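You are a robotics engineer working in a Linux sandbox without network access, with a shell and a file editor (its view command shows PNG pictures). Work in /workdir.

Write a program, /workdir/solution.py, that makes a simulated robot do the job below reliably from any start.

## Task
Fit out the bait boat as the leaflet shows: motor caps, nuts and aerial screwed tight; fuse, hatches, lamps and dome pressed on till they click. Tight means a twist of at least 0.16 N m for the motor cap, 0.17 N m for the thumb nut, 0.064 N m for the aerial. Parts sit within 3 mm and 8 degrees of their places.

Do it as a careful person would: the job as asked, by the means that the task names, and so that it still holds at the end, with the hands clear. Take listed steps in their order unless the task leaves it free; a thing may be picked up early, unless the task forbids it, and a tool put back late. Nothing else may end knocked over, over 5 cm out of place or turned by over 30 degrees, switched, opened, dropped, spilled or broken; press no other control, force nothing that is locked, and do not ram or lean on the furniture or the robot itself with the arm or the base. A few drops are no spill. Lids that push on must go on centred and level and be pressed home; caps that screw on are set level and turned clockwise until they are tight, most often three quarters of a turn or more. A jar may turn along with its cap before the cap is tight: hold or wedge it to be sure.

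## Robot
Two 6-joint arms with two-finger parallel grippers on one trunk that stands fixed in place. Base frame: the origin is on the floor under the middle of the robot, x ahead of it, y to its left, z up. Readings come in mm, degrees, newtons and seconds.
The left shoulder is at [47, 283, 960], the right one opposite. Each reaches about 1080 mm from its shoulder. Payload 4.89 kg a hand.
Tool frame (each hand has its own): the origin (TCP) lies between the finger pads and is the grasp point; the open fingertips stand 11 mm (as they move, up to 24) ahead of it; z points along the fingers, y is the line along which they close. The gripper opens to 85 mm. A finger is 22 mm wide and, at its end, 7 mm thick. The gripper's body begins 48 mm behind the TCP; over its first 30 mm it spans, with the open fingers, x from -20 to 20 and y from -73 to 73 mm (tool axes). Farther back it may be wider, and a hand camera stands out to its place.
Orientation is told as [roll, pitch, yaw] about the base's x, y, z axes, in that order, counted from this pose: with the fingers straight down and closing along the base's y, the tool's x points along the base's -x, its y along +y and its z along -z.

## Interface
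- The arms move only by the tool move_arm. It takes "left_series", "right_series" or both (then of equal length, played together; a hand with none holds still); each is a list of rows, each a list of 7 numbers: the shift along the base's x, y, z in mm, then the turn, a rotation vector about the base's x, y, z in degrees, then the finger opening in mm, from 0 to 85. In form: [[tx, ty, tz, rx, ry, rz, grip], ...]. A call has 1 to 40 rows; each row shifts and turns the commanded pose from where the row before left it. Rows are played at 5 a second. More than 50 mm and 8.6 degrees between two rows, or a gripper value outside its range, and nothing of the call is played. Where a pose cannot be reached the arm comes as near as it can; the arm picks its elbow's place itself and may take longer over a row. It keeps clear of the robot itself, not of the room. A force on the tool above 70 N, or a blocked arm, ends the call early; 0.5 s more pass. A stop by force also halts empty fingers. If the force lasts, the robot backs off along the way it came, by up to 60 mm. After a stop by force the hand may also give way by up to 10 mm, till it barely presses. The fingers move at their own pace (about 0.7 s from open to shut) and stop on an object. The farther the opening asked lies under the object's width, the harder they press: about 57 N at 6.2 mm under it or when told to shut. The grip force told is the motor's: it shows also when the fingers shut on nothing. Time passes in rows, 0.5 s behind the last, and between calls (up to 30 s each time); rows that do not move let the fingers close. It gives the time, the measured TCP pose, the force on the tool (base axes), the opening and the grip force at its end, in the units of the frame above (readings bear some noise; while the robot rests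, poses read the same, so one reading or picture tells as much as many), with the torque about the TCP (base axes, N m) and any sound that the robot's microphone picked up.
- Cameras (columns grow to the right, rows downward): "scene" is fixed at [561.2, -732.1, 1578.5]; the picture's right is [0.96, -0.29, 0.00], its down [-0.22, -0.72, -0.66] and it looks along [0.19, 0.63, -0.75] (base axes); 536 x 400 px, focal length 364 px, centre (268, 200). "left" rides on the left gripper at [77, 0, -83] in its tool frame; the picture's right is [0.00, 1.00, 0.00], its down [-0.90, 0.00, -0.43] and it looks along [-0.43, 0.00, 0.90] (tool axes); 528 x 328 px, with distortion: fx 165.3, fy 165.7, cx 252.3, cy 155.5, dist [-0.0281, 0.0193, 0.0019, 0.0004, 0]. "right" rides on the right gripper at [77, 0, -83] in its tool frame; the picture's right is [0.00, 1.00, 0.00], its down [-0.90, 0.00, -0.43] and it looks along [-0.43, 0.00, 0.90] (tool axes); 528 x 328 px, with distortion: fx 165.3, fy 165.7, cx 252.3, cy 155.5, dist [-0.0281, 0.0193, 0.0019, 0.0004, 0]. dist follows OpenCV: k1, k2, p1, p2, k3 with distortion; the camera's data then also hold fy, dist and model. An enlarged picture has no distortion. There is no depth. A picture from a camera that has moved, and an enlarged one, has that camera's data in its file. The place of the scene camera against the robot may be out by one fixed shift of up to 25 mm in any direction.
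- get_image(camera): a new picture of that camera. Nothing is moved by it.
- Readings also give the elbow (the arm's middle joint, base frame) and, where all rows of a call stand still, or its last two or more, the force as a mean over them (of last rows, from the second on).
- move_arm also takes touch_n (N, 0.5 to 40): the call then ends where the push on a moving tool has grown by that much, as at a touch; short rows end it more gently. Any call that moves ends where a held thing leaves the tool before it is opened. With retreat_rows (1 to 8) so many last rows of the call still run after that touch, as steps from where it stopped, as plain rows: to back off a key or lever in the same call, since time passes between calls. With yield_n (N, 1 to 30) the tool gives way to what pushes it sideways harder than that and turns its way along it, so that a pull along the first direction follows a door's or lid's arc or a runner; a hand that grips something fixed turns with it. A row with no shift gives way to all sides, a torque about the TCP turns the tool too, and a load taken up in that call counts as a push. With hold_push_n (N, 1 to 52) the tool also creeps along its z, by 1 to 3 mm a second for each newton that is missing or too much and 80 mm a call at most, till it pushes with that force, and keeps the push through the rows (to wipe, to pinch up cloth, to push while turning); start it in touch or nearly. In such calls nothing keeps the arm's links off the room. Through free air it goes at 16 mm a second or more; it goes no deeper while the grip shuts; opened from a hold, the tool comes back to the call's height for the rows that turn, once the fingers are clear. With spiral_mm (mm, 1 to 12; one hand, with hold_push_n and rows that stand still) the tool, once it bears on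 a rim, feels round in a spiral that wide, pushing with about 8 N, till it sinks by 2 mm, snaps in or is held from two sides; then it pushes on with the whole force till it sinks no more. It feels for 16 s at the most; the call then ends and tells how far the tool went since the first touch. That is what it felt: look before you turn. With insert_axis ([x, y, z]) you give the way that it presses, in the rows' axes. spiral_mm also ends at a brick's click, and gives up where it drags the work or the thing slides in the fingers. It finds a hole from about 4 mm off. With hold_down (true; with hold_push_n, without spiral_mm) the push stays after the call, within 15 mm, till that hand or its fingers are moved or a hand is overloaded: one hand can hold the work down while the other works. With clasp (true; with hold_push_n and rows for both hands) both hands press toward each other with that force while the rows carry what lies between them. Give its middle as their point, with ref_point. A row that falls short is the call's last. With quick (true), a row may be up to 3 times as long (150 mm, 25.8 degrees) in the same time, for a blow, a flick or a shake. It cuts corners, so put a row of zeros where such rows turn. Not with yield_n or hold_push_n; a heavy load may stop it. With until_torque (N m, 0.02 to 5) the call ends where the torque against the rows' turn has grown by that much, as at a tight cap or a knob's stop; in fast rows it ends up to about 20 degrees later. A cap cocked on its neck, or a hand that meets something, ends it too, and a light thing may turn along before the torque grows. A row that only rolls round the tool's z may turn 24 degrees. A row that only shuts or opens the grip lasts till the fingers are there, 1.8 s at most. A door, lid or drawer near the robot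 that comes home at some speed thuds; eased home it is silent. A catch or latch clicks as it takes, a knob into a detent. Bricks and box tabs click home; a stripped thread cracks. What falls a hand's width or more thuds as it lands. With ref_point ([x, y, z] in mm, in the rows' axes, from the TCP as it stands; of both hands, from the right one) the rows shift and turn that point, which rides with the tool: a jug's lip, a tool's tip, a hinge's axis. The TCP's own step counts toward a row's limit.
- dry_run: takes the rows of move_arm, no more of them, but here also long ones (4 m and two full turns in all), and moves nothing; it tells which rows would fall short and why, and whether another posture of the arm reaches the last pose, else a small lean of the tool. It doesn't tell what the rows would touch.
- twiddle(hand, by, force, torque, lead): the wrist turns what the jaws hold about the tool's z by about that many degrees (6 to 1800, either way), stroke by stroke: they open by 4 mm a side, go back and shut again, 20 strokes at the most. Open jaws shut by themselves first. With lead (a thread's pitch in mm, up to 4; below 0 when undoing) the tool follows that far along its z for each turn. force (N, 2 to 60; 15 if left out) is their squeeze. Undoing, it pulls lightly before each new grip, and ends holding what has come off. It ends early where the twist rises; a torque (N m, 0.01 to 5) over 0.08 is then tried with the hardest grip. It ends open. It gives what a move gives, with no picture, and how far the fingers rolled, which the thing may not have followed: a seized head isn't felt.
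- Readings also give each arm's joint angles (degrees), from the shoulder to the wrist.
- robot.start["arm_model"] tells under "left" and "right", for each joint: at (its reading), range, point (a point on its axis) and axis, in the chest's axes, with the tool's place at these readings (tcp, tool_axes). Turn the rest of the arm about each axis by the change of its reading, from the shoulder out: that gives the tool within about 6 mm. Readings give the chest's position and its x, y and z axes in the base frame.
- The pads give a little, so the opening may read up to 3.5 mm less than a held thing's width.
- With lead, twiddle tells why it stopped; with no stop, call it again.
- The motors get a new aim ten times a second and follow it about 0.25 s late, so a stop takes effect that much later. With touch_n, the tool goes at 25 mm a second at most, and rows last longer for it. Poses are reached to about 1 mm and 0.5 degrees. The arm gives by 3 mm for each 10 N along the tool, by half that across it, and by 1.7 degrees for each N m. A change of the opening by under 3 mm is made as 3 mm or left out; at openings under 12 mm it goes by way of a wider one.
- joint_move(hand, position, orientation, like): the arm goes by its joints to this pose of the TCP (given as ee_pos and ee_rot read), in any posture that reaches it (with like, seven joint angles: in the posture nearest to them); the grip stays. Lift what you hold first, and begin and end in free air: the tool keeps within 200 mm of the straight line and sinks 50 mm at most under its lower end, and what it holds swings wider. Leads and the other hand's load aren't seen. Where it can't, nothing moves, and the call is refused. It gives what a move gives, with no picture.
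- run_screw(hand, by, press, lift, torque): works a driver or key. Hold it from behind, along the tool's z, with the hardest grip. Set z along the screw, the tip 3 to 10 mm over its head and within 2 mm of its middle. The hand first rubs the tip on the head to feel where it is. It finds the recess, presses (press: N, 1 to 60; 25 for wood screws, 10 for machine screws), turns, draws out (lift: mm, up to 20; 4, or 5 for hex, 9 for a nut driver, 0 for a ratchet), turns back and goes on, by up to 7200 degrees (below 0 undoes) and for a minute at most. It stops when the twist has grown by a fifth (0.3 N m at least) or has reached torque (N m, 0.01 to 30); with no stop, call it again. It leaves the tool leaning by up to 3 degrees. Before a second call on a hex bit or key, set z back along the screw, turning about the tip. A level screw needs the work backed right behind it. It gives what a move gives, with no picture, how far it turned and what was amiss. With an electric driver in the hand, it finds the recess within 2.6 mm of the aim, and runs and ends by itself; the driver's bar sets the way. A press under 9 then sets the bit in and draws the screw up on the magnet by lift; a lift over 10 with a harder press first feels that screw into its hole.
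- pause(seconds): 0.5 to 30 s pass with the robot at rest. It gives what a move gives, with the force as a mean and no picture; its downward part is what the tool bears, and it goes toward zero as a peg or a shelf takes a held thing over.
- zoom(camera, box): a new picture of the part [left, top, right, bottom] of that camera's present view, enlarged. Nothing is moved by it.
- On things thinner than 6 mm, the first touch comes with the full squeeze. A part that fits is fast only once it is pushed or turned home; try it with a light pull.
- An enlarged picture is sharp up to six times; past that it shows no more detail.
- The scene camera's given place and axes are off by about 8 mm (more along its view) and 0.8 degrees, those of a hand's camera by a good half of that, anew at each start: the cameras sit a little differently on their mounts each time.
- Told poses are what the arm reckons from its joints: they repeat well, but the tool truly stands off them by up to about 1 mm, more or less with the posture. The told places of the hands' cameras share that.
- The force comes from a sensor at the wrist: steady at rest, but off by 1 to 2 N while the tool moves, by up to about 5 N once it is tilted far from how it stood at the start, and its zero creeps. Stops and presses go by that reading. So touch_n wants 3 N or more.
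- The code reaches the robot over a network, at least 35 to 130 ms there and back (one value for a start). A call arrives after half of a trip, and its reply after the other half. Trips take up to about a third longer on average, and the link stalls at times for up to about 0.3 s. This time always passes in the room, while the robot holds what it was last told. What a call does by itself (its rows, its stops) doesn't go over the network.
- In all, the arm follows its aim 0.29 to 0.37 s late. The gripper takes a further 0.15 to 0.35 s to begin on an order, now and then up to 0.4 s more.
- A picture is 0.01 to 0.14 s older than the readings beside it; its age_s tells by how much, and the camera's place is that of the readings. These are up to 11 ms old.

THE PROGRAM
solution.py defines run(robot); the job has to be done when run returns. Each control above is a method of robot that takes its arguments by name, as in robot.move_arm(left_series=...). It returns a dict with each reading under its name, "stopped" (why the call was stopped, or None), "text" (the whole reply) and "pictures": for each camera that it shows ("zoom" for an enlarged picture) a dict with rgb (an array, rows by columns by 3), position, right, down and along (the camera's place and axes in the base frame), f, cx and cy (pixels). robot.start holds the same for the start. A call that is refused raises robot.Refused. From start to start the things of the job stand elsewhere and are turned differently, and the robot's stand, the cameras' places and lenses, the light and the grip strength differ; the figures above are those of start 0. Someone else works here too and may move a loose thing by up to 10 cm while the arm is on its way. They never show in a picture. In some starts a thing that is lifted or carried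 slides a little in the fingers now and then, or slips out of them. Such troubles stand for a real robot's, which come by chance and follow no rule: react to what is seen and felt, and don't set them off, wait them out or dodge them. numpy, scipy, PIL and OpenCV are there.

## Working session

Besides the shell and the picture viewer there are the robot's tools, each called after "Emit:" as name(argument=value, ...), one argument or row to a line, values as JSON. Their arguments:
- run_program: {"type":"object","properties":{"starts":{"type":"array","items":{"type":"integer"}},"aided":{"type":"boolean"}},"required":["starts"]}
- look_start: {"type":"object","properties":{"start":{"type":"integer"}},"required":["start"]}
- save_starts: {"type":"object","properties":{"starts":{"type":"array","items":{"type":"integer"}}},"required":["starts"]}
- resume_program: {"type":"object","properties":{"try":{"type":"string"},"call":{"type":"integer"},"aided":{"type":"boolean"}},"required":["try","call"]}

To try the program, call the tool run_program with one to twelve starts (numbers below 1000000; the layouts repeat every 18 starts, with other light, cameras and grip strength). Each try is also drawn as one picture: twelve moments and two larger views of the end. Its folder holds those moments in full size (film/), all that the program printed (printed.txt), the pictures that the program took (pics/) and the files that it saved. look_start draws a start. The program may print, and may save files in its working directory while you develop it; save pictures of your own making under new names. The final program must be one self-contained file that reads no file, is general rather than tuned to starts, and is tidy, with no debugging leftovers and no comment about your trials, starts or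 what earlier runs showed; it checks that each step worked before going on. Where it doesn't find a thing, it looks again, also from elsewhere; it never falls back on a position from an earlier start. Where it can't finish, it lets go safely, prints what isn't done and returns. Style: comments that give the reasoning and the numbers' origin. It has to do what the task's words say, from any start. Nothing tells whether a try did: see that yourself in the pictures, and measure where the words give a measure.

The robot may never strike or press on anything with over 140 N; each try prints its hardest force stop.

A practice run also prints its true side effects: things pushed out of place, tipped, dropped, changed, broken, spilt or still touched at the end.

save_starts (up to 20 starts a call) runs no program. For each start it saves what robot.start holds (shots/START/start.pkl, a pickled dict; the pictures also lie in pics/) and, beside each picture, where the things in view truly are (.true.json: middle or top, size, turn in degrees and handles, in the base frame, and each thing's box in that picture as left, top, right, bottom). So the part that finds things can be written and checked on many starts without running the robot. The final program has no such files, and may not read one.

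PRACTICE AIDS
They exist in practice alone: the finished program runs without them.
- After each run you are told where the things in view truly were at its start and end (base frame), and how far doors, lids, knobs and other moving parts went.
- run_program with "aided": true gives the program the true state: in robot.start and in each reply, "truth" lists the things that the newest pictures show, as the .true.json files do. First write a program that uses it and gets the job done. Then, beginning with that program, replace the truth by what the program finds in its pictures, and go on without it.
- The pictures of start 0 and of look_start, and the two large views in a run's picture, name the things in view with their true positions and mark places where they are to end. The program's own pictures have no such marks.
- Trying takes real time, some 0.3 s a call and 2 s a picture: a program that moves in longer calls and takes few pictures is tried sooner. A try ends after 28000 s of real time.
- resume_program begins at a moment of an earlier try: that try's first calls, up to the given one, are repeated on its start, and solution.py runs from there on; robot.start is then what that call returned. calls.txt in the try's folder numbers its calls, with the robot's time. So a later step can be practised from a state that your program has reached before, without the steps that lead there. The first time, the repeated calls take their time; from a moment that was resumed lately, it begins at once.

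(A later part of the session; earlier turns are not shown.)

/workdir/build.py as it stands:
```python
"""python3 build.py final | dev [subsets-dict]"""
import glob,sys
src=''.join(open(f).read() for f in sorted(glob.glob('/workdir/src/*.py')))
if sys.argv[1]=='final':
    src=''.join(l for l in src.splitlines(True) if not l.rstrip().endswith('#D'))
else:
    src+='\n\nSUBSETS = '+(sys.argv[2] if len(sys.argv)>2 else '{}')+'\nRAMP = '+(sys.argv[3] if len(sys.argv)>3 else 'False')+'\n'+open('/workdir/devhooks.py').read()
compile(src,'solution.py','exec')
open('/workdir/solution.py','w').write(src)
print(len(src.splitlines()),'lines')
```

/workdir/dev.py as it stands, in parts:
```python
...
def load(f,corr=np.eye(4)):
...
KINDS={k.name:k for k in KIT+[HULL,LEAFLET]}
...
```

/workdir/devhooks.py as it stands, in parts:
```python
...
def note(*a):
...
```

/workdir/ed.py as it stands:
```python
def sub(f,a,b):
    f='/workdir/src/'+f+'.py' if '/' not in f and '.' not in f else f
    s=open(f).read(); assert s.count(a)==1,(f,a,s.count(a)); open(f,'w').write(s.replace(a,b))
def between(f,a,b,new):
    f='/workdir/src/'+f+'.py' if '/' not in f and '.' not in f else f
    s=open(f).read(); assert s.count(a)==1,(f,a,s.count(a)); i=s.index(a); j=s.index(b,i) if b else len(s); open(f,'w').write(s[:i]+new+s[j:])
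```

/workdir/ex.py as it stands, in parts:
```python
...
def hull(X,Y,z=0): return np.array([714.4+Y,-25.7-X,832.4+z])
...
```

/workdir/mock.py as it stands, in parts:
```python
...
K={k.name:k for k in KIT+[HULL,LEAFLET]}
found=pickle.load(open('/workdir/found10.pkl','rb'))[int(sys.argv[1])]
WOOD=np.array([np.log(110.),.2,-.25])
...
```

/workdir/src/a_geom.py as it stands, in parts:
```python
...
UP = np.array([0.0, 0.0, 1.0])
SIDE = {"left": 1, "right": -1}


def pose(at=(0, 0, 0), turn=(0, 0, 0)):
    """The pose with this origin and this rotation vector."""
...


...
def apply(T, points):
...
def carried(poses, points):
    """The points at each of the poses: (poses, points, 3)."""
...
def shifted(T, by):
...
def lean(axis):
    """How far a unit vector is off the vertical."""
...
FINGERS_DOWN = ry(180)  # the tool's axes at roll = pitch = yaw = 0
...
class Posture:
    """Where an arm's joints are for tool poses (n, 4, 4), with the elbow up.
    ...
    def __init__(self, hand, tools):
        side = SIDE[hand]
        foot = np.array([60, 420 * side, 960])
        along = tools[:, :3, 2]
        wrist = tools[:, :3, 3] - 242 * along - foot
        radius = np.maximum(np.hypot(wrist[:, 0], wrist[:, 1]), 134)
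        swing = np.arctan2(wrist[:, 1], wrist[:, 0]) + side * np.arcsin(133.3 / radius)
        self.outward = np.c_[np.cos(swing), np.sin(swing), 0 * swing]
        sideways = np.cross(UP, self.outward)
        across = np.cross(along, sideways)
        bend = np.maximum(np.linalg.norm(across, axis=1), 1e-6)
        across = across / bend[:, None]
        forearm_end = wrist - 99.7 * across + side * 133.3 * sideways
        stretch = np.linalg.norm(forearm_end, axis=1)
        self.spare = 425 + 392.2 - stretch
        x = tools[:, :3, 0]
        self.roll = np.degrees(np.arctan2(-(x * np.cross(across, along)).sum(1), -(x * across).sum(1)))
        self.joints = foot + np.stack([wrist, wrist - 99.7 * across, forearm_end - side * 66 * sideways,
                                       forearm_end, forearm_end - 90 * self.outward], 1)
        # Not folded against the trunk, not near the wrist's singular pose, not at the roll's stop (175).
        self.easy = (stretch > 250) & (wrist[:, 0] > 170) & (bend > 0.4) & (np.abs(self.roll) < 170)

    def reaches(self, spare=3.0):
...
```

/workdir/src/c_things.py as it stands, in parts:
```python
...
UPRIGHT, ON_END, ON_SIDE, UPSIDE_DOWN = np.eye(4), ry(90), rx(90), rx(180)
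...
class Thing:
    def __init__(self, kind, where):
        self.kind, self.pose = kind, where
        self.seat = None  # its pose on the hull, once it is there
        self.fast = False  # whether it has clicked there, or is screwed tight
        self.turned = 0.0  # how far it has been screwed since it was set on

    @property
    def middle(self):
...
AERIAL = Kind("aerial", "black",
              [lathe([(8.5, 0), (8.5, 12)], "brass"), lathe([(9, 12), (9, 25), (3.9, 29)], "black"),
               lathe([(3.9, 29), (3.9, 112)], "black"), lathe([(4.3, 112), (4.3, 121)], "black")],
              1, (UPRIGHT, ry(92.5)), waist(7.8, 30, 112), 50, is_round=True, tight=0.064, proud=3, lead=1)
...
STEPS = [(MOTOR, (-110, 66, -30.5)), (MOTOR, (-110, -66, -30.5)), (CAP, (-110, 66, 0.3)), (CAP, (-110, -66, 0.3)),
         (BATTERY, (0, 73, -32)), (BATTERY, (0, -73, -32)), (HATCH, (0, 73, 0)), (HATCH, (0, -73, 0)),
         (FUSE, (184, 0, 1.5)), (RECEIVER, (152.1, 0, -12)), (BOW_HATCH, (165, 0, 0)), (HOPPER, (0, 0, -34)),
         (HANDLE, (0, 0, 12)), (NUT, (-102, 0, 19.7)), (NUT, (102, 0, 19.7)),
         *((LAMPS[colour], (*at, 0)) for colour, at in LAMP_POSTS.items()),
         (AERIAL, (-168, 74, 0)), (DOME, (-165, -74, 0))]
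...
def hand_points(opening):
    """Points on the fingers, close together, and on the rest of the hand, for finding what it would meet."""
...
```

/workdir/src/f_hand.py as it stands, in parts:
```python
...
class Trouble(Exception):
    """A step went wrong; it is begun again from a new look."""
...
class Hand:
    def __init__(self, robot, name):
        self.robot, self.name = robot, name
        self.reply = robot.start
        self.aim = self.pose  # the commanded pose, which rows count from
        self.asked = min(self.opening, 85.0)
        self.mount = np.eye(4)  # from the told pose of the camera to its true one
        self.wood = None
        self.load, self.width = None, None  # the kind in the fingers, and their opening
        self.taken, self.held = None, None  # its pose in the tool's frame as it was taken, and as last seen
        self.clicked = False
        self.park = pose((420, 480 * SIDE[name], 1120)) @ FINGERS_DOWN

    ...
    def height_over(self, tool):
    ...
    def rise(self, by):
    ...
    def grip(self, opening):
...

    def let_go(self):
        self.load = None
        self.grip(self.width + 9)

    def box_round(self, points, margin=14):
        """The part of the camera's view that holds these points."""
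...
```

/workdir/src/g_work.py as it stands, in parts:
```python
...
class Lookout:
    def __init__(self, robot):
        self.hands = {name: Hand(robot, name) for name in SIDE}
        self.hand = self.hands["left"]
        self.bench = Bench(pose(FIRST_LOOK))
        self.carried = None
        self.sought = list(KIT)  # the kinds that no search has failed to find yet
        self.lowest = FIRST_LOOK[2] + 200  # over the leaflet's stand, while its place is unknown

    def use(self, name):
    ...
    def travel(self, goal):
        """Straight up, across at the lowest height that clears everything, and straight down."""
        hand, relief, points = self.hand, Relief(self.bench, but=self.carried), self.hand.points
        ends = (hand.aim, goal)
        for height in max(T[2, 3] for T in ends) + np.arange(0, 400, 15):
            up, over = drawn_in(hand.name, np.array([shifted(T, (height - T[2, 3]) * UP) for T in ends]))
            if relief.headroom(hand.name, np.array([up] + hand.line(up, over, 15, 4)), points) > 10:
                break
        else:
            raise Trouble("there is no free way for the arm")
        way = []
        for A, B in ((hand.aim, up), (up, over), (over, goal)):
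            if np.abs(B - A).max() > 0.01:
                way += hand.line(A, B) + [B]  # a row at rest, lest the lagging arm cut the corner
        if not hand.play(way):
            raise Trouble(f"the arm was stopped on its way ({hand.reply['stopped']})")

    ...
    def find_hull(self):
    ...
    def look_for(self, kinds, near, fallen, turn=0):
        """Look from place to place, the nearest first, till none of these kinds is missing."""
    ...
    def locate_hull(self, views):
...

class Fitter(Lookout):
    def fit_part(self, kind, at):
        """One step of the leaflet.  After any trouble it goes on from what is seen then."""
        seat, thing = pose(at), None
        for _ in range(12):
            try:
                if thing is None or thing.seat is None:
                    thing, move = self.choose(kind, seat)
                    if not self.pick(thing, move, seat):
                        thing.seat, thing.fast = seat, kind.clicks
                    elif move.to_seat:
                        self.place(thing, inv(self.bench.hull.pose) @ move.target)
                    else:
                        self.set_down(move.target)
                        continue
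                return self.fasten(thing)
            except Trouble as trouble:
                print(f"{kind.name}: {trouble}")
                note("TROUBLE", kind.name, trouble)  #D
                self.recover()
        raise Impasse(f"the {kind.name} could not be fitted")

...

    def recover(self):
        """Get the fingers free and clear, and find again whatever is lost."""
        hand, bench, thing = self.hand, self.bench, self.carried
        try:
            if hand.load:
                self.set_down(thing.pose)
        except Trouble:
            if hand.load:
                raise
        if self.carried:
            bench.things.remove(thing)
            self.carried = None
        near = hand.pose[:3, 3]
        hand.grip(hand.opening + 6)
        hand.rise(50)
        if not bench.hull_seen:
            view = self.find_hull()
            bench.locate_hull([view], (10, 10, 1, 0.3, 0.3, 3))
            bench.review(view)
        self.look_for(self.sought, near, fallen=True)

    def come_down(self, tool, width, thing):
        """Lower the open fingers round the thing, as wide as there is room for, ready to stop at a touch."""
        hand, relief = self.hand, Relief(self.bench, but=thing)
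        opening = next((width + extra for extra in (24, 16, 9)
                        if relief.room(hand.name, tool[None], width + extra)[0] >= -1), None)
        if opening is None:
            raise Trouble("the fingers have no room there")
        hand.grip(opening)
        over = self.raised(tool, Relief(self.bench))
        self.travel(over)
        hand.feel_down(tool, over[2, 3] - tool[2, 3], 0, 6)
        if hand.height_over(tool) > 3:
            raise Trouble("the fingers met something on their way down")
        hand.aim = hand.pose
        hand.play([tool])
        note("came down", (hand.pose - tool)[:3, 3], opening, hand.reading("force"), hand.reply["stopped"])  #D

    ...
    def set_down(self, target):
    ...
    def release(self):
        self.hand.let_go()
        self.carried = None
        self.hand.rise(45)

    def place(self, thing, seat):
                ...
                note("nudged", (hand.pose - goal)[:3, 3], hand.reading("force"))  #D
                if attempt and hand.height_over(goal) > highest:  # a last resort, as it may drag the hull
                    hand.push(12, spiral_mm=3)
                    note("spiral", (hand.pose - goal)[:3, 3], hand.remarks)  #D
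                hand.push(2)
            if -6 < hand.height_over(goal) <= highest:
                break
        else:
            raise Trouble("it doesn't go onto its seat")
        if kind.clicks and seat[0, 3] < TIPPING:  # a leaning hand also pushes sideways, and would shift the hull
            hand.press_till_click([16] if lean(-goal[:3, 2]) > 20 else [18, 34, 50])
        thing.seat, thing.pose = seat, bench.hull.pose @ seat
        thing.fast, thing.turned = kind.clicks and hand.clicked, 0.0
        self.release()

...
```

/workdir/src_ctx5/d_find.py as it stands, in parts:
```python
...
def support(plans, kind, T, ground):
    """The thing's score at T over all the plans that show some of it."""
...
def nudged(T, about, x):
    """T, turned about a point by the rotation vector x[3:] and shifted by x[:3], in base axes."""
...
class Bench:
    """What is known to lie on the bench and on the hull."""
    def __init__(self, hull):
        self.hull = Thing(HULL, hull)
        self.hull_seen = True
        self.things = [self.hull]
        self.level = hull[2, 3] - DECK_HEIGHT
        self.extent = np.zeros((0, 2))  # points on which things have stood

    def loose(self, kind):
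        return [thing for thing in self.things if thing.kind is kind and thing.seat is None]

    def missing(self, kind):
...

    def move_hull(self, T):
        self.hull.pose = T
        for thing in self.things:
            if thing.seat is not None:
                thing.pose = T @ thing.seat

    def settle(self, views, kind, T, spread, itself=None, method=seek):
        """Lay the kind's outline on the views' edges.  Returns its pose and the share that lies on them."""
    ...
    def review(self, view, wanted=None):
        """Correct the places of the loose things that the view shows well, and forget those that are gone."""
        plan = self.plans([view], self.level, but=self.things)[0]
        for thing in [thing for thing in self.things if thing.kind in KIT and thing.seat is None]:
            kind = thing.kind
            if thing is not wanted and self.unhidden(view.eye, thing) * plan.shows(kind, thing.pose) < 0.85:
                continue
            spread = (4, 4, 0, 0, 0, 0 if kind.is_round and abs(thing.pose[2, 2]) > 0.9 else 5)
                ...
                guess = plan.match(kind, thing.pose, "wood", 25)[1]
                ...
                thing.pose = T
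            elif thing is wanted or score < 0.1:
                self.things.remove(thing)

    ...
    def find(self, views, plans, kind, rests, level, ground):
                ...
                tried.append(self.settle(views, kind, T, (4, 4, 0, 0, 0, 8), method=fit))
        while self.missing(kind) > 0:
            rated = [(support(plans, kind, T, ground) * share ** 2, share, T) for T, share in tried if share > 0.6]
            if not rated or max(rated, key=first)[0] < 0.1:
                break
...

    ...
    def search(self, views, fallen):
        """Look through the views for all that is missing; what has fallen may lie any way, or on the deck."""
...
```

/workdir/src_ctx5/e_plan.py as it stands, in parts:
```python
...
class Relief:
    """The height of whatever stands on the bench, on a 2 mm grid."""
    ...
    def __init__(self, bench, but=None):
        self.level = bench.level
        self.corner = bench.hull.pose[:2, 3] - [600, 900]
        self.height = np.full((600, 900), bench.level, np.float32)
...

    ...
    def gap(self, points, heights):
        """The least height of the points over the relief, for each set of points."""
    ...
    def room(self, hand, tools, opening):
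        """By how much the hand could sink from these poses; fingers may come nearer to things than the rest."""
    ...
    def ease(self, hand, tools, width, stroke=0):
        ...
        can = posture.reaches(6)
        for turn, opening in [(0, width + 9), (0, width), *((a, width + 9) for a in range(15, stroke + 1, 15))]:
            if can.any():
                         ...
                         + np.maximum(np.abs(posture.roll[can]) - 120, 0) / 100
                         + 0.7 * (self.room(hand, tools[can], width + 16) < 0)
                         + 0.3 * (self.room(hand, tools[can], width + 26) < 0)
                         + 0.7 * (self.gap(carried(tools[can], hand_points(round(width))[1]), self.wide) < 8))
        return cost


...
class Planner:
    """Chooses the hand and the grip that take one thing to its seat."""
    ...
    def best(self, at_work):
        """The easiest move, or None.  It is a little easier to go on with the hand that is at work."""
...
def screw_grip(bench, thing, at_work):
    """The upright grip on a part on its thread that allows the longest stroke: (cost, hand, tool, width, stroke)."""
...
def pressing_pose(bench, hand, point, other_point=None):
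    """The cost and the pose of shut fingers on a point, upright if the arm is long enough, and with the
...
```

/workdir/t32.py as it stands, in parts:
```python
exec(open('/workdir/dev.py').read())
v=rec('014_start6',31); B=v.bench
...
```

Emit:
run_program(
  starts=[1,2,3,4],
  aided=true,
)

```text
start 1: the program ran to its end; ended at 36 s after 224 calls; force stops 0; side effects: none; picture: runs/015_start1/film.png
truly, at the start (base frame, mm): drive motor middle [721.0, 270.0, 767.0], turned -104.0 degrees; battery pack middle [649.0, 253.0, 766.0], turned -93.0 degrees; drive motor middle [531.0, 382.0, 767.0], turned 22.0 degrees; battery pack middle [746.0, 425.0, 766.0], turned -7.0 degrees; receiver middle [729.0, -510.0, 756.0], turned 142.0 degrees; bait hopper middle [531.0, -231.0, 768.0], turned 90.0 degrees; carry handle middle [503.0, 40.0, 777.0], turned -89.0 degrees; motor cap middle [539.0, 260.0, 754.0], turned -109.0 degrees; battery hatch middle [904.0, 288.0, 752.0], turned -103.0 degrees; thumb nut middle [946.0, -285.0, 745.0], turned 78.0 degrees; motor cap middle [608.0, 355.0, 754.0], turned 16.0 degrees; battery hatch middle [830.0, -342.0, 752.0], turned -120.0 degrees; thumb nut middle [559.0, 35.0, 745.0], turned 65.0 degrees; fuse middle [497.0, -342.0, 744.0], turned -8.0 degrees; bow hatch middle [719.0, -410.0, 753.0], turned -90.0 degrees; red lamp middle [565.0, -114.0, 751.0], turned 99.0 degrees
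truly, at the end (base frame, mm): drive motor middle [721.0, 270.0, 767.0], turned -104.0 degrees; battery pack middle [649.0, 253.0, 766.0], turned -93.0 degrees; drive motor middle [531.0, 382.0, 767.0], turned 22.0 degrees; battery pack middle [746.0, 425.0, 766.0], turned -7.0 degrees; receiver middle [729.0, -510.0, 756.0], turned 142.0 degrees; bait hopper middle [531.0, -231.0, 768.0], turned 90.0 degrees; carry handle middle [503.0, 40.0, 777.0], turned -89.0 degrees; motor cap middle [539.0, 260.0, 754.0], turned -109.0 degrees; battery hatch middle [904.0, 288.0, 752.0], turned -103.0 degrees; thumb nut middle [946.0, -285.0, 745.0], turned 78.0 degrees; motor cap middle [608.0, 355.0, 754.0], turned 16.0 degrees; battery hatch middle [830.0, -342.0, 752.0], turned -120.0 degrees; thumb nut middle [559.0, 35.0, 745.0], turned 65.0 degrees; fuse middle [497.0, -342.0, 744.0], turned -8.0 degrees; bow hatch middle [719.0, -410.0, 753.0], turned -90.0 degrees; red lamp middle [565.0, -114.0, 751.0], turned 99.0 degrees

start 2: the program ran to its end; ended at 18 s after 224 calls; force stops 0; side effects: none; picture: runs/015_start2/film.png
truly, at the start (base frame, mm): drive motor middle [683.0, 476.0, 767.0], turned 72.0 degrees; battery pack middle [591.0, 288.0, 766.0], turned -111.0 degrees; drive motor middle [970.0, 232.0, 767.0], turned 113.0 degrees; battery pack middle [891.0, 168.0, 766.0], turned -66.0 degrees; receiver middle [692.0, -393.0, 756.0], turned 125.0 degrees; bait hopper middle [534.0, -263.0, 768.0], turned -114.0 degrees; carry handle middle [519.0, 14.0, 777.0], turned 91.0 degrees; motor cap middle [541.0, 192.0, 754.0], turned 156.0 degrees; battery hatch middle [844.0, 364.0, 752.0], turned 157.0 degrees; thumb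 nut middle [635.0, -248.0, 745.0], turned -55.0 degrees; motor cap middle [565.0, 450.0, 754.0], turned -101.0 degrees; battery hatch middle [793.0, -344.0, 752.0], turned 21.0 degrees; thumb nut middle [649.0, -311.0, 745.0], turned -86.0 degrees; fuse middle [601.0, -535.0, 744.0], turned 30.0 degrees; bow hatch middle [877.0, -218.0, 753.0], turned -100.0 degrees; red lamp middle [844.0, -423.0, 751.0], turned -23.0 degrees
truly, at the end (base frame, mm): drive motor middle [683.0, 476.0, 767.0], turned 72.0 degrees; battery pack middle [591.0, 288.0, 766.0], turned -111.0 degrees; drive motor middle [970.0, 232.0, 767.0], turned 113.0 degrees; battery pack middle [891.0, 168.0, 766.0], turned -66.0 degrees; receiver middle [692.0, -393.0, 756.0], turned 125.0 degrees; bait hopper middle [534.0, -263.0, 768.0], turned -114.0 degrees; carry handle middle [519.0, 14.0, 777.0], turned 91.0 degrees; motor cap middle [541.0, 192.0, 754.0], turned 156.0 degrees; battery hatch middle [844.0, 364.0, 752.0], turned 157.0 degrees; thumb nut middle [635.0, -248.0, 745.0], turned -55.0 degrees; motor cap middle [565.0, 450.0, 754.0], turned -101.0 degrees; battery hatch middle [793.0, -344.0, 752.0], turned 21.0 degrees; thumb nut middle [649.0, -311.0, 745.0], turned -86.0 degrees; fuse middle [601.0, -535.0, 744.0], turned 30.0 degrees; bow hatch middle [877.0, -218.0, 753.0], turned -100.0 degrees; red lamp middle [844.0, -423.0, 751.0], turned -23.0 degrees

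start 3: the program ran to its end; ended at 22 s after 224 calls; force stops 0; side effects: none; picture: runs/015_start3/film.png
truly, at the start (base frame, mm): drive motor middle [844.0, 305.0, 767.0], turned 141.0 degrees; battery pack middle [1018.0, 231.0, 766.0], turned 165.0 degrees; drive motor middle [947.0, 69.0, 767.0], turned 29.0 degrees; battery pack middle [731.0, 281.0, 766.0], turned -169.0 degrees; receiver middle [714.0, -289.0, 756.0], turned -128.0 degrees; bait hopper middle [583.0, -191.0, 768.0], turned -76.0 degrees; carry handle middle [586.0, 17.0, 777.0], turned -94.0 degrees; motor cap middle [660.0, 536.0, 754.0], turned -114.0 degrees; battery hatch middle [627.0, 345.0, 752.0], turned 106.0 degrees; thumb nut middle [531.0, 21.0, 745.0], turned 3.0 degrees; motor cap middle [544.0, 408.0, 754.0], turned -15.0 degrees; battery hatch middle [829.0, -419.0, 752.0], turned 93.0 degrees; thumb nut middle [662.0, -204.0, 745.0], turned -143.0 degrees; fuse middle [557.0, -325.0, 744.0], turned -69.0 degrees; bow hatch middle [724.0, -380.0, 753.0], turned 102.0 degrees; red lamp middle [766.0, -527.0, 751.0], turned 80.0 degrees
truly, at the end (base frame, mm): drive motor middle [844.0, 305.0, 767.0], turned 141.0 degrees; battery pack middle [1018.0, 231.0, 766.0], turned 165.0 degrees; drive motor middle [947.0, 69.0, 767.0], turned 29.0 degrees; battery pack middle [731.0, 281.0, 766.0], turned -169.0 degrees; receiver middle [714.0, -289.0, 756.0], turned -128.0 degrees; bait hopper middle [583.0, -191.0, 768.0], turned -76.0 degrees; carry handle middle [586.0, 17.0, 777.0], turned -94.0 degrees; motor cap middle [660.0, 536.0, 754.0], turned -114.0 degrees; battery hatch middle [627.0, 345.0, 752.0], turned 106.0 degrees;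 thumb nut middle [531.0, 21.0, 745.0], turned 3.0 degrees; motor cap middle [544.0, 408.0, 754.0], turned -15.0 degrees; battery hatch middle [829.0, -419.0, 752.0], turned 93.0 degrees; thumb nut middle [662.0, -204.0, 745.0], turned -143.0 degrees; fuse middle [557.0, -325.0, 744.0], turned -69.0 degrees; bow hatch middle [724.0, -380.0, 753.0], turned 102.0 degrees; red lamp middle [766.0, -527.0, 751.0], turned 80.0 degrees

start 4: the program ran to its end; ended at 19 s after 224 calls; force stops 0; side effects: none; picture: runs/015_start4/film.png
truly, at the start (base frame, mm): drive motor middle [906.0, 259.0, 767.0], turned -157.0 degrees; battery pack middle [647.0, 576.0, 766.0], turned 53.0 degrees; drive motor middle [761.0, 372.0, 767.0], turned 124.0 degrees; battery pack middle [701.0, 482.0, 766.0], turned -3.0 degrees; receiver middle [926.0, -44.0, 756.0], turned 172.0 degrees; bait hopper middle [587.0, 16.0, 768.0], turned -95.0 degrees; carry handle middle [616.0, 222.0, 777.0], turned 90.0 degrees; motor cap middle [777.0, 613.0, 754.0], turned 75.0 degrees; battery hatch middle [834.0, 459.0, 752.0], turned -90.0 degrees; thumb nut middle [833.0, -235.0, 745.0], turned -72.0 degrees; motor cap middle [617.0, 392.0, 754.0], turned 33.0 degrees; battery hatch middle [928.0, -287.0, 752.0], turned 123.0 degrees; thumb nut middle [571.0, -269.0, 745.0], turned -109.0 degrees; fuse middle [583.0, -148.0, 744.0], turned -125.0 degrees; bow hatch middle [758.0, -377.0, 753.0], turned 35.0 degrees; red lamp middle [638.0, -210.0, 751.0], turned -174.0 degrees
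truly, at the end (base frame, mm): drive motor middle [906.0, 259.0, 767.0], turned -157.0 degrees; battery pack middle [647.0, 576.0, 766.0], turned 53.0 degrees; drive motor middle [761.0, 372.0, 767.0], turned 124.0 degrees; battery pack middle [701.0, 482.0, 766.0], turned -3.0 degrees; receiver middle [926.0, -44.0, 756.0], turned 172.0 degrees; bait hopper middle [587.0, 16.0, 768.0], turned -95.0 degrees; carry handle middle [616.0, 222.0, 777.0], turned 90.0 degrees; motor cap middle [777.0, 613.0, 754.0], turned 75.0 degrees; battery hatch middle [834.0, 459.0, 752.0], turned -90.0 degrees; thumb nut middle [833.0, -235.0, 745.0], turned -72.0 degrees; motor cap middle [617.0, 392.0, 754.0], turned 33.0 degrees; battery hatch middle [928.0, -287.0, 752.0], turned 123.0 degrees; thumb nut middle [571.0, -269.0, 745.0], turned -109.0 degrees; fuse middle [583.0, -148.0, 744.0], turned -125.0 degrees; bow hatch middle [758.0, -377.0, 753.0], turned 35.0 degrees; red lamp middle [638.0, -210.0, 751.0], turned -174.0 degrees
```

```bash
cd /workdir; cat > t33.py <<'E'
exec(open('/workdir/dev.py').read())
import re,collections
D=sum((pickle.load(open(f'runs/015_start{k}/dry.pkl','rb')) for k in (1,2,3,4)),[])
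C=collections.Counter(re.sub(r'[-\d.]+','#',t)[:260] for _,_,_,t in D)
for t,n in C.most_common(9): print(n,repr(t))
bad=[d for d in D if 'short' in d[3] and 'no row' not in d[3]]
print(len(D),len(bad))
E
python3 t33.py
```

```text
868 'every row is in reach'
2 'right hand would fall short: row #, #, #, # (row #: the arm would meet the other arm; short by # mm and # degrees; another posture of the arm reaches the last pose)'
2 'right hand would fall short: row #, #, # (row #: the arm would meet the other arm; short by # mm and # degrees; no clear posture reaches the last pose from here; it does with the tool turned by [#, #, #] degrees about the base axes)'
1 'right hand would fall short: row #, # (row #: the arm would meet the other arm; short by # mm and # degrees; no clear posture reaches the last pose from here; it does with the tool turned by [#, #, #] degrees about the base axes)'
1 'right hand would fall short: row #, # (row #: the arm would meet the other arm; short by # mm and # degrees; another posture of the arm reaches the last pose)'
1 'left hand would fall short: row #, #, #, #, #, # (row #: the arm would meet the other arm; short by # mm and # degrees; another posture of the arm reaches the last pose)'
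1 'left hand would fall short: row #, #, # (row #: the arm would meet the other arm; short by # mm and # degrees; no clear posture reaches the last pose from here; it does with the tool turned by [#, #, #] degrees about the base axes)'
1 "right hand would fall short: row #, #, # (row #: the arm would meet the robot's body; short by # mm and # degrees; no clear posture reaches the last pose from here; it does with the tool turned by [#, #, #] degrees about the base axes)"
1 "left hand would fall short: row #, #, #, # (row #: the arm would meet the robot's body; short by # mm and # degrees; no clear posture reaches the last pose from here; it does with the tool turned by [#, #, #] degrees about the base axes)"
880 12
```

```bash
cd /workdir; cat >> t33.py <<'E'
for name,T,way,text in D:
    P=Posture(name,T[None]); s=SIDE[name]; J=P.joints[0]*(1,s,1)
    if 'short' in text or (J[0,1]<-330 and J[0,0]<520): print('BAD ' if 'short' in text else 'ok  ',name[0],(T[:3,3]*(1,s,1)).round(),round(lean(-T[:3,2])),'wrist',J[0].round(),'fe',J[3].round(),re.findall(r'meet the (\w+)',text),re.findall(r'short by (\d+)',text))
E
python3 t33.py | tail -n +11 | sort
```

```text
BAD  l [ 483. -454.  816.] 30 wrist [ 396. -370. 1026.] fe [ 463. -226.  977.] ['other'] ['71']
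BAD  l [ 510. -355. 1013.] 30 wrist [ 391. -379. 1223.] fe [ 454. -226. 1203.] ['other'] ['13']
BAD  l [ 599. -355.  783.] 60 wrist [ 394. -401.  904.] fe [ 464. -258.  856.] ['other'] ['14']
BAD  l [ 609. -206.  951.] 60 wrist [ 448. -340. 1072.] fe [ 497. -181. 1082.] ['robot'] ['25']
BAD  r [ 431. -392.  834.] 0 wrist [ 431. -392. 1076.] fe [ 488. -235. 1076.] ['other'] ['52']
BAD  r [ 454. -347.  951.] 45 wrist [ 297. -415. 1122.] fe [ 377. -269. 1120.] ['other'] ['9']
BAD  r [ 469. -424.  802.] 45 wrist [ 300. -451.  973.] fe [ 383. -309.  949.] ['other'] ['52']
BAD  r [ 475. -487.  817.] 60 wrist [ 272. -433.  938.] fe [ 369. -318.  866.] ['other'] ['12']
BAD  r [ 529. -376.  817.] 15 wrist [ 469. -394. 1051.] fe [ 521. -236. 1042.] ['other'] ['43']
BAD  r [ 550. -406.  983.] 45 wrist [ 380. -418. 1154.] fe [ 451. -272. 1115.] ['other'] ['28']
BAD  r [ 619. -416.  864.] 60 wrist [ 413. -375.  985.] fe [ 491. -249.  908.] ['other'] ['63']
BAD  r [871. 325. 969.] 60 wrist [ 819.  122. 1090.] fe [ 750.  273. 1084.] ['robot'] ['27']
ok   l [ 433. -353.  790.] 0 wrist [ 433. -353. 1032.] fe [ 486. -195. 1032.] [] []
ok   l [ 441. -222.  906.] 45 wrist [ 357. -371. 1077.] fe [ 429. -228. 1123.] [] []
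ok   l [ 444. -310.  803.] 15 wrist [ 455. -371. 1037.] fe [ 508. -215. 1060.] [] []
ok   l [ 455. -533.  907.] 60 wrist [ 349. -352. 1028.] fe [ 440. -243.  941.] [] []
ok   l [ 462. -455.  849.] 30 wrist [ 498. -339. 1058.] fe [ 543. -182. 1028.] [] []
ok   l [ 468. -348.  809.] 0 wrist [ 468. -348. 1051.] fe [ 515. -188. 1051.] [] []
ok   l [ 510. -468.  829.] 30 wrist [ 497. -348. 1038.] fe [ 546. -195.  994.] [] []
ok   l [ 516. -347.  898.] 0 wrist [ 516. -347. 1140.] fe [ 556. -185. 1140.] [] []
ok   l [ 534. -397.  818.] 30 wrist [ 425. -345. 1027.] fe [ 484. -196.  983.] [] []
ok   l [ 580. -225. 1036.] 45 wrist [ 453. -339. 1207.] fe [ 501. -180. 1217.] [] []
ok   l [ 635. -384.  890.] 45 wrist [ 464. -371. 1061.] fe [ 524. -225. 1007.] [] []
ok   l [ 649. -403.  933.] 45 wrist [ 485. -351. 1105.] fe [ 544. -209. 1041.] [] []
ok   l [ 666. -340.  785.] 45 wrist [ 495. -337.  956.] fe [ 546. -188.  902.] [] []
ok   r [ 444. -343.  788.] 0 wrist [ 444. -343. 1030.] fe [ 494. -185. 1030.] [] []
ok   r [ 459. -331.  860.] 0 wrist [ 459. -331. 1102.] fe [ 505. -171. 1102.] [] []
ok   r [ 493. -375.  807.] 15 wrist [ 436. -349. 1040.] fe [ 490. -193. 1018.] [] []
ok   r [ 530. -389. 1028.] 60 wrist [ 324. -350. 1149.] fe [ 409. -227. 1076.] [] []
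ok   r [ 601. -276.  956.] 30 wrist [ 497. -337. 1165.] fe [ 539. -176. 1157.] [] []
```

```bash
cd /workdir; python3 - <<'E'
from ed import *
# the other arm
sub('a_geom','''SIDE = {"left": 1, "right": -1}
''','''SIDE = {"left": 1, "right": -1}
PARK = np.array([420.0, 480.0, 1120.0])  # where the left hand waits; mirrored for the right
''')
sub('a_geom','''        # Not folded against the trunk, not near the wrist's singular pose, not at the roll's stop (175).
        self.easy = (stretch > 250) & (wrist[:, 0] > 170) & (bend > 0.4) & (np.abs(self.roll) < 170)
''','''        x, y, _ = (foot + wrist).T
        apart = np.hypot(np.maximum(x - PARK[0], 0), np.maximum(side * y + PARK[1], 0))
        # Not folded against the trunk, not near the wrist's singular pose, not at the roll's stop (175),
        # and clear of the waiting arm, which the robot keeps 130 mm from the wrist.
        self.easy = (stretch > 250) & (x > 230) & (bend > 0.4) & (np.abs(self.roll) < 170) & (apart > 180)
''')
sub('f_hand',"self.park = pose((420, 480 * SIDE[name], 1120)) @ FINGERS_DOWN","self.park = pose(PARK * (1, SIDE[name], 1)) @ FINGERS_DOWN")
# narrow openings, shunned poses
sub('e_plan','''        self.level = bench.level
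        self.corner''','''        self.level, self.shunned = bench.level, bench.shunned
        self.corner''')
sub('e_plan','''        for turn, opening in [(0, width + 9), (0, width), *((a, width + 9) for a in range(15, stroke + 1, 15))]:''',
'''        strokes = [(turn, width + 9) for turn in range(0, stroke + 1, 15) if stroke]
        for turn, opening in [(0, width + 5), (0, width), *strokes]:''')
sub('e_plan','''                         + 0.7 * (self.room(hand, tools[can], width + 16) < 0)
                         + 0.3 * (self.room(hand, tools[can], width + 26) < 0)
                         + 0.7 * (self.gap(carried(tools[can], hand_points(round(width))[1]), self.wide) < 8))
        return cost
''','''                         + sum(price * (self.room(hand, tools[can], width + extra) < 0)
                               for extra, price in ((9, 3), (16, 0.7), (26, 0.3)))
                         + 0.7 * (self.gap(carried(tools[can], hand_points(round(width))[1]), self.wide) < 8))
        for name, T in self.shunned:
            same_way = (tools[:, :3, :3] * T[:3, :3]).sum((1, 2)) > 1 + 2 * np.cos(np.radians(20))
            cost += 4 * ((name == hand) & same_way & (np.linalg.norm(tools[:, :2, 3] - T[:2, 3], axis=1) < 50))
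        return cost

    def widest(self, hand, tool, width, extras):
        """The first of these openings beyond the width for which the fingers have room at the pose, or None."""
        return next((width + extra for extra in extras if self.room(hand, tool[None], width + extra)[0] >= -1), None)
''')
sub('d_find','''        self.extent = np.zeros((0, 2))  # points on which things have stood
''','''        self.extent = np.zeros((0, 2))  # points on which things have stood
        self.last_up = {}  # for each kind that was lost: which way was up in its own frame
        self.shunned = []  # (hand, tool pose) where the present step has gone wrong
''')
sub('d_find','''    def move_hull(self, T):''','''    def forget(self, thing, last_pose=None):
        self.things.remove(thing)
        self.last_up[thing.kind] = (thing.pose if last_pose is None else last_pose)[2, :3]

    def move_hull(self, T):''')
sub('d_find','''            elif thing is wanted or score < 0.1:
                self.things.remove(thing)''','''            elif thing is wanted or score < 0.1:
                self.forget(thing)''')
sub('d_find','''        while self.missing(kind) > 0:
            rated = [(support(plans, kind, T, ground) * share ** 2, share, T) for T, share in tried if share > 0.6]
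''','''        # Most parts have the same outline upside down; they are likelier to lie as they last did.
        up = self.last_up.get(kind, kind.rests[0][2, :3])
        while self.missing(kind) > 0:
            rated = [(support(plans, kind, T, ground) * share ** 2 * (0.75 + 0.25 * T[2, :3] @ up), share, T)
                     for T, share in tried if share > 0.6]
''')
sub('c_things','''        self.turned = 0.0  # how far it has been screwed since it was set on
''','''        self.turned = 0.0  # how far it has been screwed since it was set on
''')
# work
sub('g_work','''        self.carried = None
        self.sought''','''        self.carried = None
        self.goal = self.hand.aim  # of the last travel
        self.sought''')
sub('g_work','''        ends = (hand.aim, goal)
''','''        ends, self.goal = (hand.aim, goal), goal
''')
sub('g_work','''        seat, thing = pose(at), None
''','''        seat, thing = pose(at), None
        self.bench.shunned, self.dropped = [], False
''')
sub('g_work','''                self.recover()
''','''                self.bench.shunned.append((self.hand.name, self.goal))
                self.recover(seat)
''')
between('g_work',"    def recover(self):","    def come_down",'''    def recover(self, seat):
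        """Get the fingers free and clear, and find again whatever is lost."""
        hand, bench, thing = self.hand, self.bench, self.carried
        try:
            if hand.load:
                self.set_down(thing.pose)
        except Trouble:
            if hand.load:
                raise
        near, fell, self.carried = hand.pose[:3, 3], self.carried is not None, None
        if fell:
            bench.forget(thing, hand.pose @ hand.held)
            self.dropped = True
        hand.grip(hand.opening + 6)
        hand.rise(50)
        if not bench.hull_seen:
            view = self.find_hull()
            bench.locate_hull([view], (10, 10, 1, 0.3, 0.3, 3))
            bench.review(view)
        home = shifted(bench.hull.pose @ seat, thing.kind.proud * UP) if fell else None
        if fell and np.linalg.norm(near[:2] - home[:2, 3]) < 60:  # it may have fallen onto its seat
            views = [view for yaw in (-90, 0) if (view := self.view(home[:3, 3], 240, yaw * SIDE[hand.name], 15))]
            T, share = bench.settle(views, thing.kind, home, (2, 2, 3, 4, 4, 0 if thing.kind.is_round else 3))
            note("on its seat?", (T - home)[:3, 3], round(share, 2))  #D
            if share > 0.75:
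                bench.things.append(Thing(thing.kind, shifted(home, (T - home)[:3, 3])))
        self.look_for(self.sought, near, fallen=True)

''')
sub('g_work','''        hand, relief = self.hand, Relief(self.bench, but=thing)
        opening = next((width + extra for extra in (24, 16, 9)
                        if relief.room(hand.name, tool[None], width + extra)[0] >= -1), None)
''','''        hand = self.hand
        opening = Relief(self.bench, but=thing).widest(hand.name, tool, width, (24, 16, 9, 5))
''')
sub('g_work','''        self.hand.let_go()
        self.carried = None
        self.hand.rise(45)
''','''        hand = self.hand
        opening = Relief(self.bench, but=self.carried).widest(hand.name, shifted(hand.pose, 3 * UP), hand.width, [9])
        hand.load = self.carried = None
        hand.grip(opening or hand.width + 5)
        hand.rise(45)
''')
sub('f_hand','''    def let_go(self):
        self.load = None
        self.grip(self.width + 9)

''','')
sub('g_work','''        else:
            raise Trouble("it doesn't go onto its seat")
''','''        else:
            if self.dropped and hand.height_over(goal) > 12:  # then it must have landed the other way up
                over = pose(kind.middle) @ UPSIDE_DOWN @ pose(-kind.middle)
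                thing.pose, hand.taken, hand.held = thing.pose @ over, hand.taken @ over, hand.held @ over
            raise Trouble("it doesn't go onto its seat")
''')
sub('g_work','''                bench.things.remove(thing)
            raise Trouble("it doesn't sit''','''                bench.forget(thing)
            raise Trouble("it doesn't sit''')
sub('g_work','''class Fitter(Lookout):
''','''class Fitter(Lookout):
    dropped = False  # whether the present step's part has fallen

''')
E
cat t15.py | head -60
```

```text
exec(open('dev.py').read())
import time
found=pickle.load(open(sys.argv[1],'rb'))
K={k.name:k for k in KIT+[HULL,LEAFLET]}
tl=lambda T:int(round(lean(-T[:3,2])))
for st in ([int(a) for a in sys.argv[2:]] or found):
    t0=time.time(); B=Bench(found[st][0][1]); B.things+=[Thing(K[n],T) for n,T in found[st][1:]]
    B.search([],False); out=[]; work='left'
    for kind,at in STEPS:
        if not B.loose(kind): continue
        txt=kind.name+':'
        for k in range(3):
            ms=[(Planner(B,t,pose(at)).best(work),t) for t in B.loose(kind)]; ms=[m for m in ms if m[0]]
            if not ms:
                txt+='NONE'; t=B.loose(kind)[0]; R=Relief(B,t); print('  ',kind.name,t.middle,(t.middle-B.hull.pose[:3,3])[:2],round(heading(t.pose[:3,1])))
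                for h in SIDE:
                  L=[]
                  for b in bites(kind,footing(kind,t.pose),footing(kind,kind.rests[0])):
                    T=Planner(B,t,pose(at)).alike(t.pose)@b.tool; P=Posture(h,T); f,r=hand_points(round(b.width+9))
                    for i in np.where(P.reaches(0))[0]: L.append((round(float(R.room(h,T[i:i+1],b.width+9)[0])),tl(T[i]),int(P.spare[i]),int(R.gap(carried(T[i:i+1],f),R.near)[0]),int(R.gap(carried(T[i:i+1],r),R.wide)[0]),int(R.arm_gap(h,T[i:i+1])[0])))
                  print('     ',h,sorted(L)[::-1][:5])
                break
            m,t=min(ms,key=lambda m:m[0].cost); work=m.hand
            txt+='~'*int(m.bite.cost>=5)+f'{m.hand[0]}{tl(m.pick)}/{tl(m.target@m.bite.tool)}({m.cost:.0f})'; t.pose=m.target
            if m.to_seat: break
            txt+='>'
        t.seat=pose(at); t.pose=B.hull.pose@t.seat
        if '>' in txt or 'NONE' in txt or m.cost>(13 if 'lamp' in txt or 'fuse' in txt else 4): out.append(txt)
    print(st,B.hull.pose[:2,3].round(),round(time.time()-t0),' '.join(out),flush=True)
```

```bash
cd /workdir; nproc; cat > mklay.py <<'E'
exec(open('/workdir/dev.py').read())
import json
L={k%18:v for k,v in pickle.load(open('found10.pkl','rb')).items()}
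for run in sorted(glob.glob('runs/01[2-9]_start*')+glob.glob('runs/02*_start*')):
    for n in range(14,30):
        f=f'{run}/v{n:03d}.pkl'
        if not os.path.exists(f): break
        d=pickle.load(open(f,'rb'))
        if len(d['things'])>=23 and not any(t[2] is not None or t[3] for t in d['things']):
            L[int(run.split('start')[1])%18]=[(t[0],t[1]) for t in d['things']]; break
pickle.dump(L,open('layouts.pkl','wb')); print({k:len(v) for k,v in sorted(L.items())})
E
python3 mklay.py; cat > t34.py <<'E'
"""planner soak: t34.py VARIANTS [layouts]"""
import os; os.environ['OMP_NUM_THREADS']='1'; os.environ['OPENBLAS_NUM_THREADS']='1'
exec(open('/workdir/dev.py').read())
import time,multiprocessing as mp
cv2.setNumThreads(1)
L=pickle.load(open('layouts.pkl','rb'))
tl=lambda T:int(round(lean(-T[:3,2])))
def one(a):
    st,seed=a; rng=np.random.default_rng(seed*100+st)
    B=Bench(L[st][0][1]@pose((*rng.normal(0,2,2),0),(0,0,rng.normal(0,.8)))); B.things+=[Thing(KINDS[n],T.copy()) for n,T in L[st][1:]]
    B.search([],False); out=[]; work='left'; bad=False
    for kind,at in STEPS:
        if not B.loose(kind): continue
        txt=kind.name+':'
        if seed and kind is not AERIAL and rng.random()<.5:
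            t=B.loose(kind)[0]; R=Relief(B,t)
            for _ in range(100):
                a=rng.uniform(0,6.28); d=rng.uniform(40,100)*np.array([np.cos(a),np.sin(a),0]); T=nudged(t.pose,t.middle,np.r_[d,0,0,rng.uniform(-20,20)])
                P=apply(T,kind.skin); P[:,2]=B.level
                if R.gap(P,R.wide)>-1 and P[:,0].min()>440 and P[:,0].max()<1020 and np.abs(P[:,1]).max()<640: t.pose=T; txt+='*'; break
        for k in range(4):
            ms=[(Planner(B,t,pose(at)).best(work),t) for t in B.loose(kind)]; ms=[m for m in ms if m[0]]
            if not ms:
                t=B.loose(kind)[0]; txt+=f'NONE{t.middle[:2].round()}'; bad=True; break
            m,t=min(ms,key=lambda m:m[0].cost); work=m.hand
            txt+='~'*int(m.bite.cost>=5)+f'{m.hand[0]}{tl(m.pick)}/{tl(m.target@m.bite.tool)}({m.cost:.0f})'; t.pose=m.target
            if m.to_seat: break
            txt+='>'
        else: bad=True; txt+='LOOP'
        t.seat=pose(at); t.pose=B.hull.pose@t.seat
        if kind.tight:
            g=screw_grip(B,t,work); work=g[1]
            if not np.isfinite(g[0]) or g[4]<75: txt+=f' SCREW{g[4]}/{g[0]:.0f}'; bad=True
        if kind.clicks and not np.isfinite(min(pressing_pose(B,h,apply(t.pose,kind.top)+kind.proud*UP)[0] for h in SIDE)): txt+=' NOPRESS'; bad=True
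        if 'N' in txt or 'O' in txt or 'S' in txt or (not seed and ('>' in txt or m.cost>(13 if 'lamp' in txt or 'fuse' in txt else 4))): out.append(txt)
    return f'{st}/{seed} '+' '.join(out) if out else None
if __name__=='__main__':
    jobs=[(st,s) for s in range(*eval(sys.argv[1])) for st in ([int(a) for a in sys.argv[2:]] or sorted(L))]
    for r in mp.Pool(os.cpu_count()).imap(one,jobs):
        if r: print(r,flush=True)
E
time python3 t34.py 0,1
```

```text
2
{1: 23, 2: 23, 3: 23, 4: 23, 5: 23, 6: 23, 7: 23, 8: 23, 9: 22, 10: 23, 11: 23, 12: 21, 13: 23}
1/0 fuse:r0/0(16)>r45/45(13) red lamp:~r0/0(22)>r45/45(11) aerial:r15/15(4) dome:~r0/0(14)>r0/0(2)
2/0 thumb nut:r15/15(5) white lamp:r15/15(16)>l45/45(11) aerial:r15/15(4) dome:r15/15(4)
3/0 fuse:r30/60(14) white lamp:r0/0(14)>r45/45(11) green lamp:~r0/0(22)>r45/45(11) aerial:l15/15(4) dome:l30/30(8)
4/0 fuse:r30/60(14) aerial:l15/15(5) dome:l15/15(4)
5/0 fuse:r30/60(15) red lamp:r0/0(14)>r45/45(11) aerial:r15/15(4) dome:r15/15(6)
6/0 battery hatch:~l20/20(24)>l0/0(0) fuse:r30/60(14) white lamp:r0/0(14)>l45/45(11) aerial:r15/15(4)
7/0 fuse:r0/0(16)>r45/45(13) red lamp:r0/0(15)>r45/45(11) aerial:r15/15(4)
8/0 fuse:l0/0(16)>l45/45(13) thumb nut:~r10/10(15)>r0/0(2) white lamp:~l10/10(26)>l45/45(11) red lamp:r0/0(14)>r45/45(11) aerial:r15/15(5)
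9/0 fuse:r0/0(16)>r45/45(13) white lamp:r30/60(13) red lamp:r0/0(15)>r45/45(11) aerial:l15/15(4)
10/0 fuse:r45/45(13) receiver:~r20/20(16)>r0/0(0) white lamp:r30/60(13) green lamp:~r20/20(24)>r45/45(11) aerial:l15/15(4)
11/0 battery hatch:~l10/10(13)>l0/0(0) hopper:r45/45(12) green lamp:r0/0(14)>r45/45(11) red lamp:r0/0(14)>r45/45(11)
12/0 red lamp:r0/0(14)>r45/45(11)
13/0 fuse:r0/0(16)>r45/45(13) aerial:r15/15(4)
real	1m40.124s
user	3m6.014s
sys	0m5.385s
```

```bash
cd /workdir; sed -i "s/found=pickle.load(open('\/workdir\/found10.pkl','rb'))\[int(sys.argv\[1\])\]/found=pickle.load(open('\/workdir\/layouts.pkl','rb'))[int(sys.argv[1])]/" mock.py; sed -n 45,90p mock.py | cut -c1-260; python3 build.py dev; (time python3 mock.py 5 slip=3 move=6) 2>&1 | tail -12 | uniq -c; grep -E "TROUBLE|its seat\?" mockrun/log.txt
```

```text
            if not s.load[h]:
                b=s.between(h) if r[6]<s.w[h] else None
                if b and b[1]>r[6]: s.load[h]=(b[0],inv(T)@b[0].pose); s.w[h]=b[1]; s.picks+=1
                else: s.w[h]=r[6]
            if not s.load[h] and s.w[h]==0:
                tip=apply(T,(0,0,25)); under=[t for t in s.things[2:] if np.linalg.norm(t.middle[:2]-tip[:2])<8]
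                top=max([apply(t.pose,t.kind.points)[:,2].max() for t in under]+[s.hull[2,3]])
                if 'touch_n' in o and tip[2]<top: s.T[h]=shifted(T,(top-tip[2])*UP); stopped='touch'; break
                if o.get('hold_push_n',0)>30 and under: t=under[-1]; t.pose=shifted(t.pose,s.sunk(t,0)*UP); text='heard: snap'
            if s.load[h]:
                t,held=s.load[h]; t.pose=T@held
                if 'touch_n' in o and s.sunk(t)>0: s.T[h]=shifted(T,s.sunk(t)*UP); t.pose=s.T[h]@held; stopped='touch'; break
                if 'until_torque' in o:
                    t.pose=shifted(t.pose,-t.kind.lead*np.linalg.norm(r[3:6])/360*UP); s.load[h]=(t,inv(T)@t.pose)
                    if s.sunk(t,0)>0: stopped='torque'; break
                if o.get('hold_push_n',0)>20 and s.home(t): s.T[h]=shifted(T,s.sunk(t,0)*UP); t.pose=s.T[h]@held; text='heard: snap'
                if str(s.picks) in opts.get('slip','').split(',') and t.pose[2,3]>s.level+35:
                    s.load[h]=None; s.w[h]=0; t.pose=t.kind.resting(t.kind.rests[1],t.middle+(6,4,0),s.level,40); stopped='the held thing left the tool'; break
        return s.reply(stopped,text)
    def pause(s,seconds): return s.reply()
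    def twiddle(s,hand,by,**o):
        b=s.between(hand); s.t+=8
        if not b: return s.reply('the grip shut on nothing')
        t=b[0]; d=s.sunk(t,0); t.pose=shifted(t.pose,max(d,-2)*UP); s.w[hand]=b[1]+8
        return s.reply('the twist at the wrist rose to the torque asked for' if d>-2 else None)
    def zoom(s,camera,box):
        s.looks+=1
        if str(s.looks) in opts.get('move','').split(','):
            t=min([t for t in s.things[2:] if s.home(t) is None and t.middle[2]<s.level+50],key=lambda t:np.linalg.norm(t.middle-s.T[camera][:3,3])); t.pose=shifted(t.pose,(25,-20,0)); print('moved',t.kind.name)
        x0,y0,x1,y1=box; assert 0<=x0<x1<=528 and 0<=y0<y1<=328,box
        k=min(528/(x1-x0),328/(y1-y0)); C=s.T[camera]@CAMERA_IN_TOOL; c=(CENTRE-[x0,y0])*k
        img=np.zeros((656,1056,3),np.float32); img[:]=rgb_of('wood',0); v=View(img,C@pose((1,-2,3),(.3,.2,-.3)),165*k*2,(c-.5)*2+.5)
        items=[(apply(t.pose,so.points)[:,2].max(),so,t.pose,rgb_of(so.colour or {'leaflet':'white'}.get(t.kind.name),n)) for t in s.things for n,so in enumerate(t.kind.solids)]
        items+=[(2000,so,s.T[camera],(20+10*n,)*3) for n,so in enumerate(fingers_as_seen(round(s.w[camera],1))[::-1])]
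        for _,so,T,col in sorted(items,key=first): paint(v,[so],T,img,[tuple(map(float,col))])
        img=cv2.GaussianBlur(cv2.resize(img,(528,328),interpolation=cv2.INTER_AREA),(0,0),.7)
        return dict(time=s.t,text='',pictures=dict(zoom=dict(rgb=img.astype(np.uint8),position=C[:3,3],right=C[:3,0],down=C[:3,1],along=C[:3,2],f=165*k,cx=c[0],cy=c[1])))
t0=time.time(); m=Mock(); run(m); print('sim',round(m.t),'real',round(time.time()-t0),'pictures',m.looks)
1985 lines
      1   File "<string>", line 1328, in go
      1   File "<string>", line 1305, in play
      1   File "<string>", line 1287, in act
      1   File "<string>", line 1282, in call
      1   File "/workdir/mock.py", line 40, in move_arm
      1     assert np.linalg.norm(r[:3])<=50 and np.linalg.norm(r[3:6])<=(24 if np.linalg.norm(r[:3])<1e-6 else 8.6) and 0<=r[6]<=85,r
      1            ^^^^^^^^^^^^^^^^^^^^^^^^^^^^^^^^^^^^^^^^^^^^^^^^^^^^^^^^^^^^^^^^^^^^^^^^^^^^^^^^^^^^^^^^^^^^^^^^^^^^^^^^^^^^^^^^^
      1 AssertionError: [-66.5637616079469, -25.511826175135468, 12.5, 0.0, 0.0, 0.0, 85.0]
      1 
      1 real	1m30.005s
      1 user	1m44.150s
      1 sys	0m2.741s
 174.5 TROUBLE motor cap the motor cap slipped out of the fingers
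 537.8 TROUBLE handle no grip reaches it
 539.4 TROUBLE handle no grip reaches it
 541.0 TROUBLE handle no grip reaches it
 542.6 TROUBLE handle no grip reaches it
 544.2 TROUBLE handle no grip reaches it
 545.8 TROUBLE handle no grip reaches it
 547.4 TROUBLE handle no grip reaches it
 549.0 TROUBLE handle no grip reaches it
 550.6 TROUBLE handle no grip reaches it
 552.2 TROUBLE handle no grip reaches it
 554.0 TROUBLE handle no grip reaches it
 555.8 TROUBLE handle no grip reaches it
```

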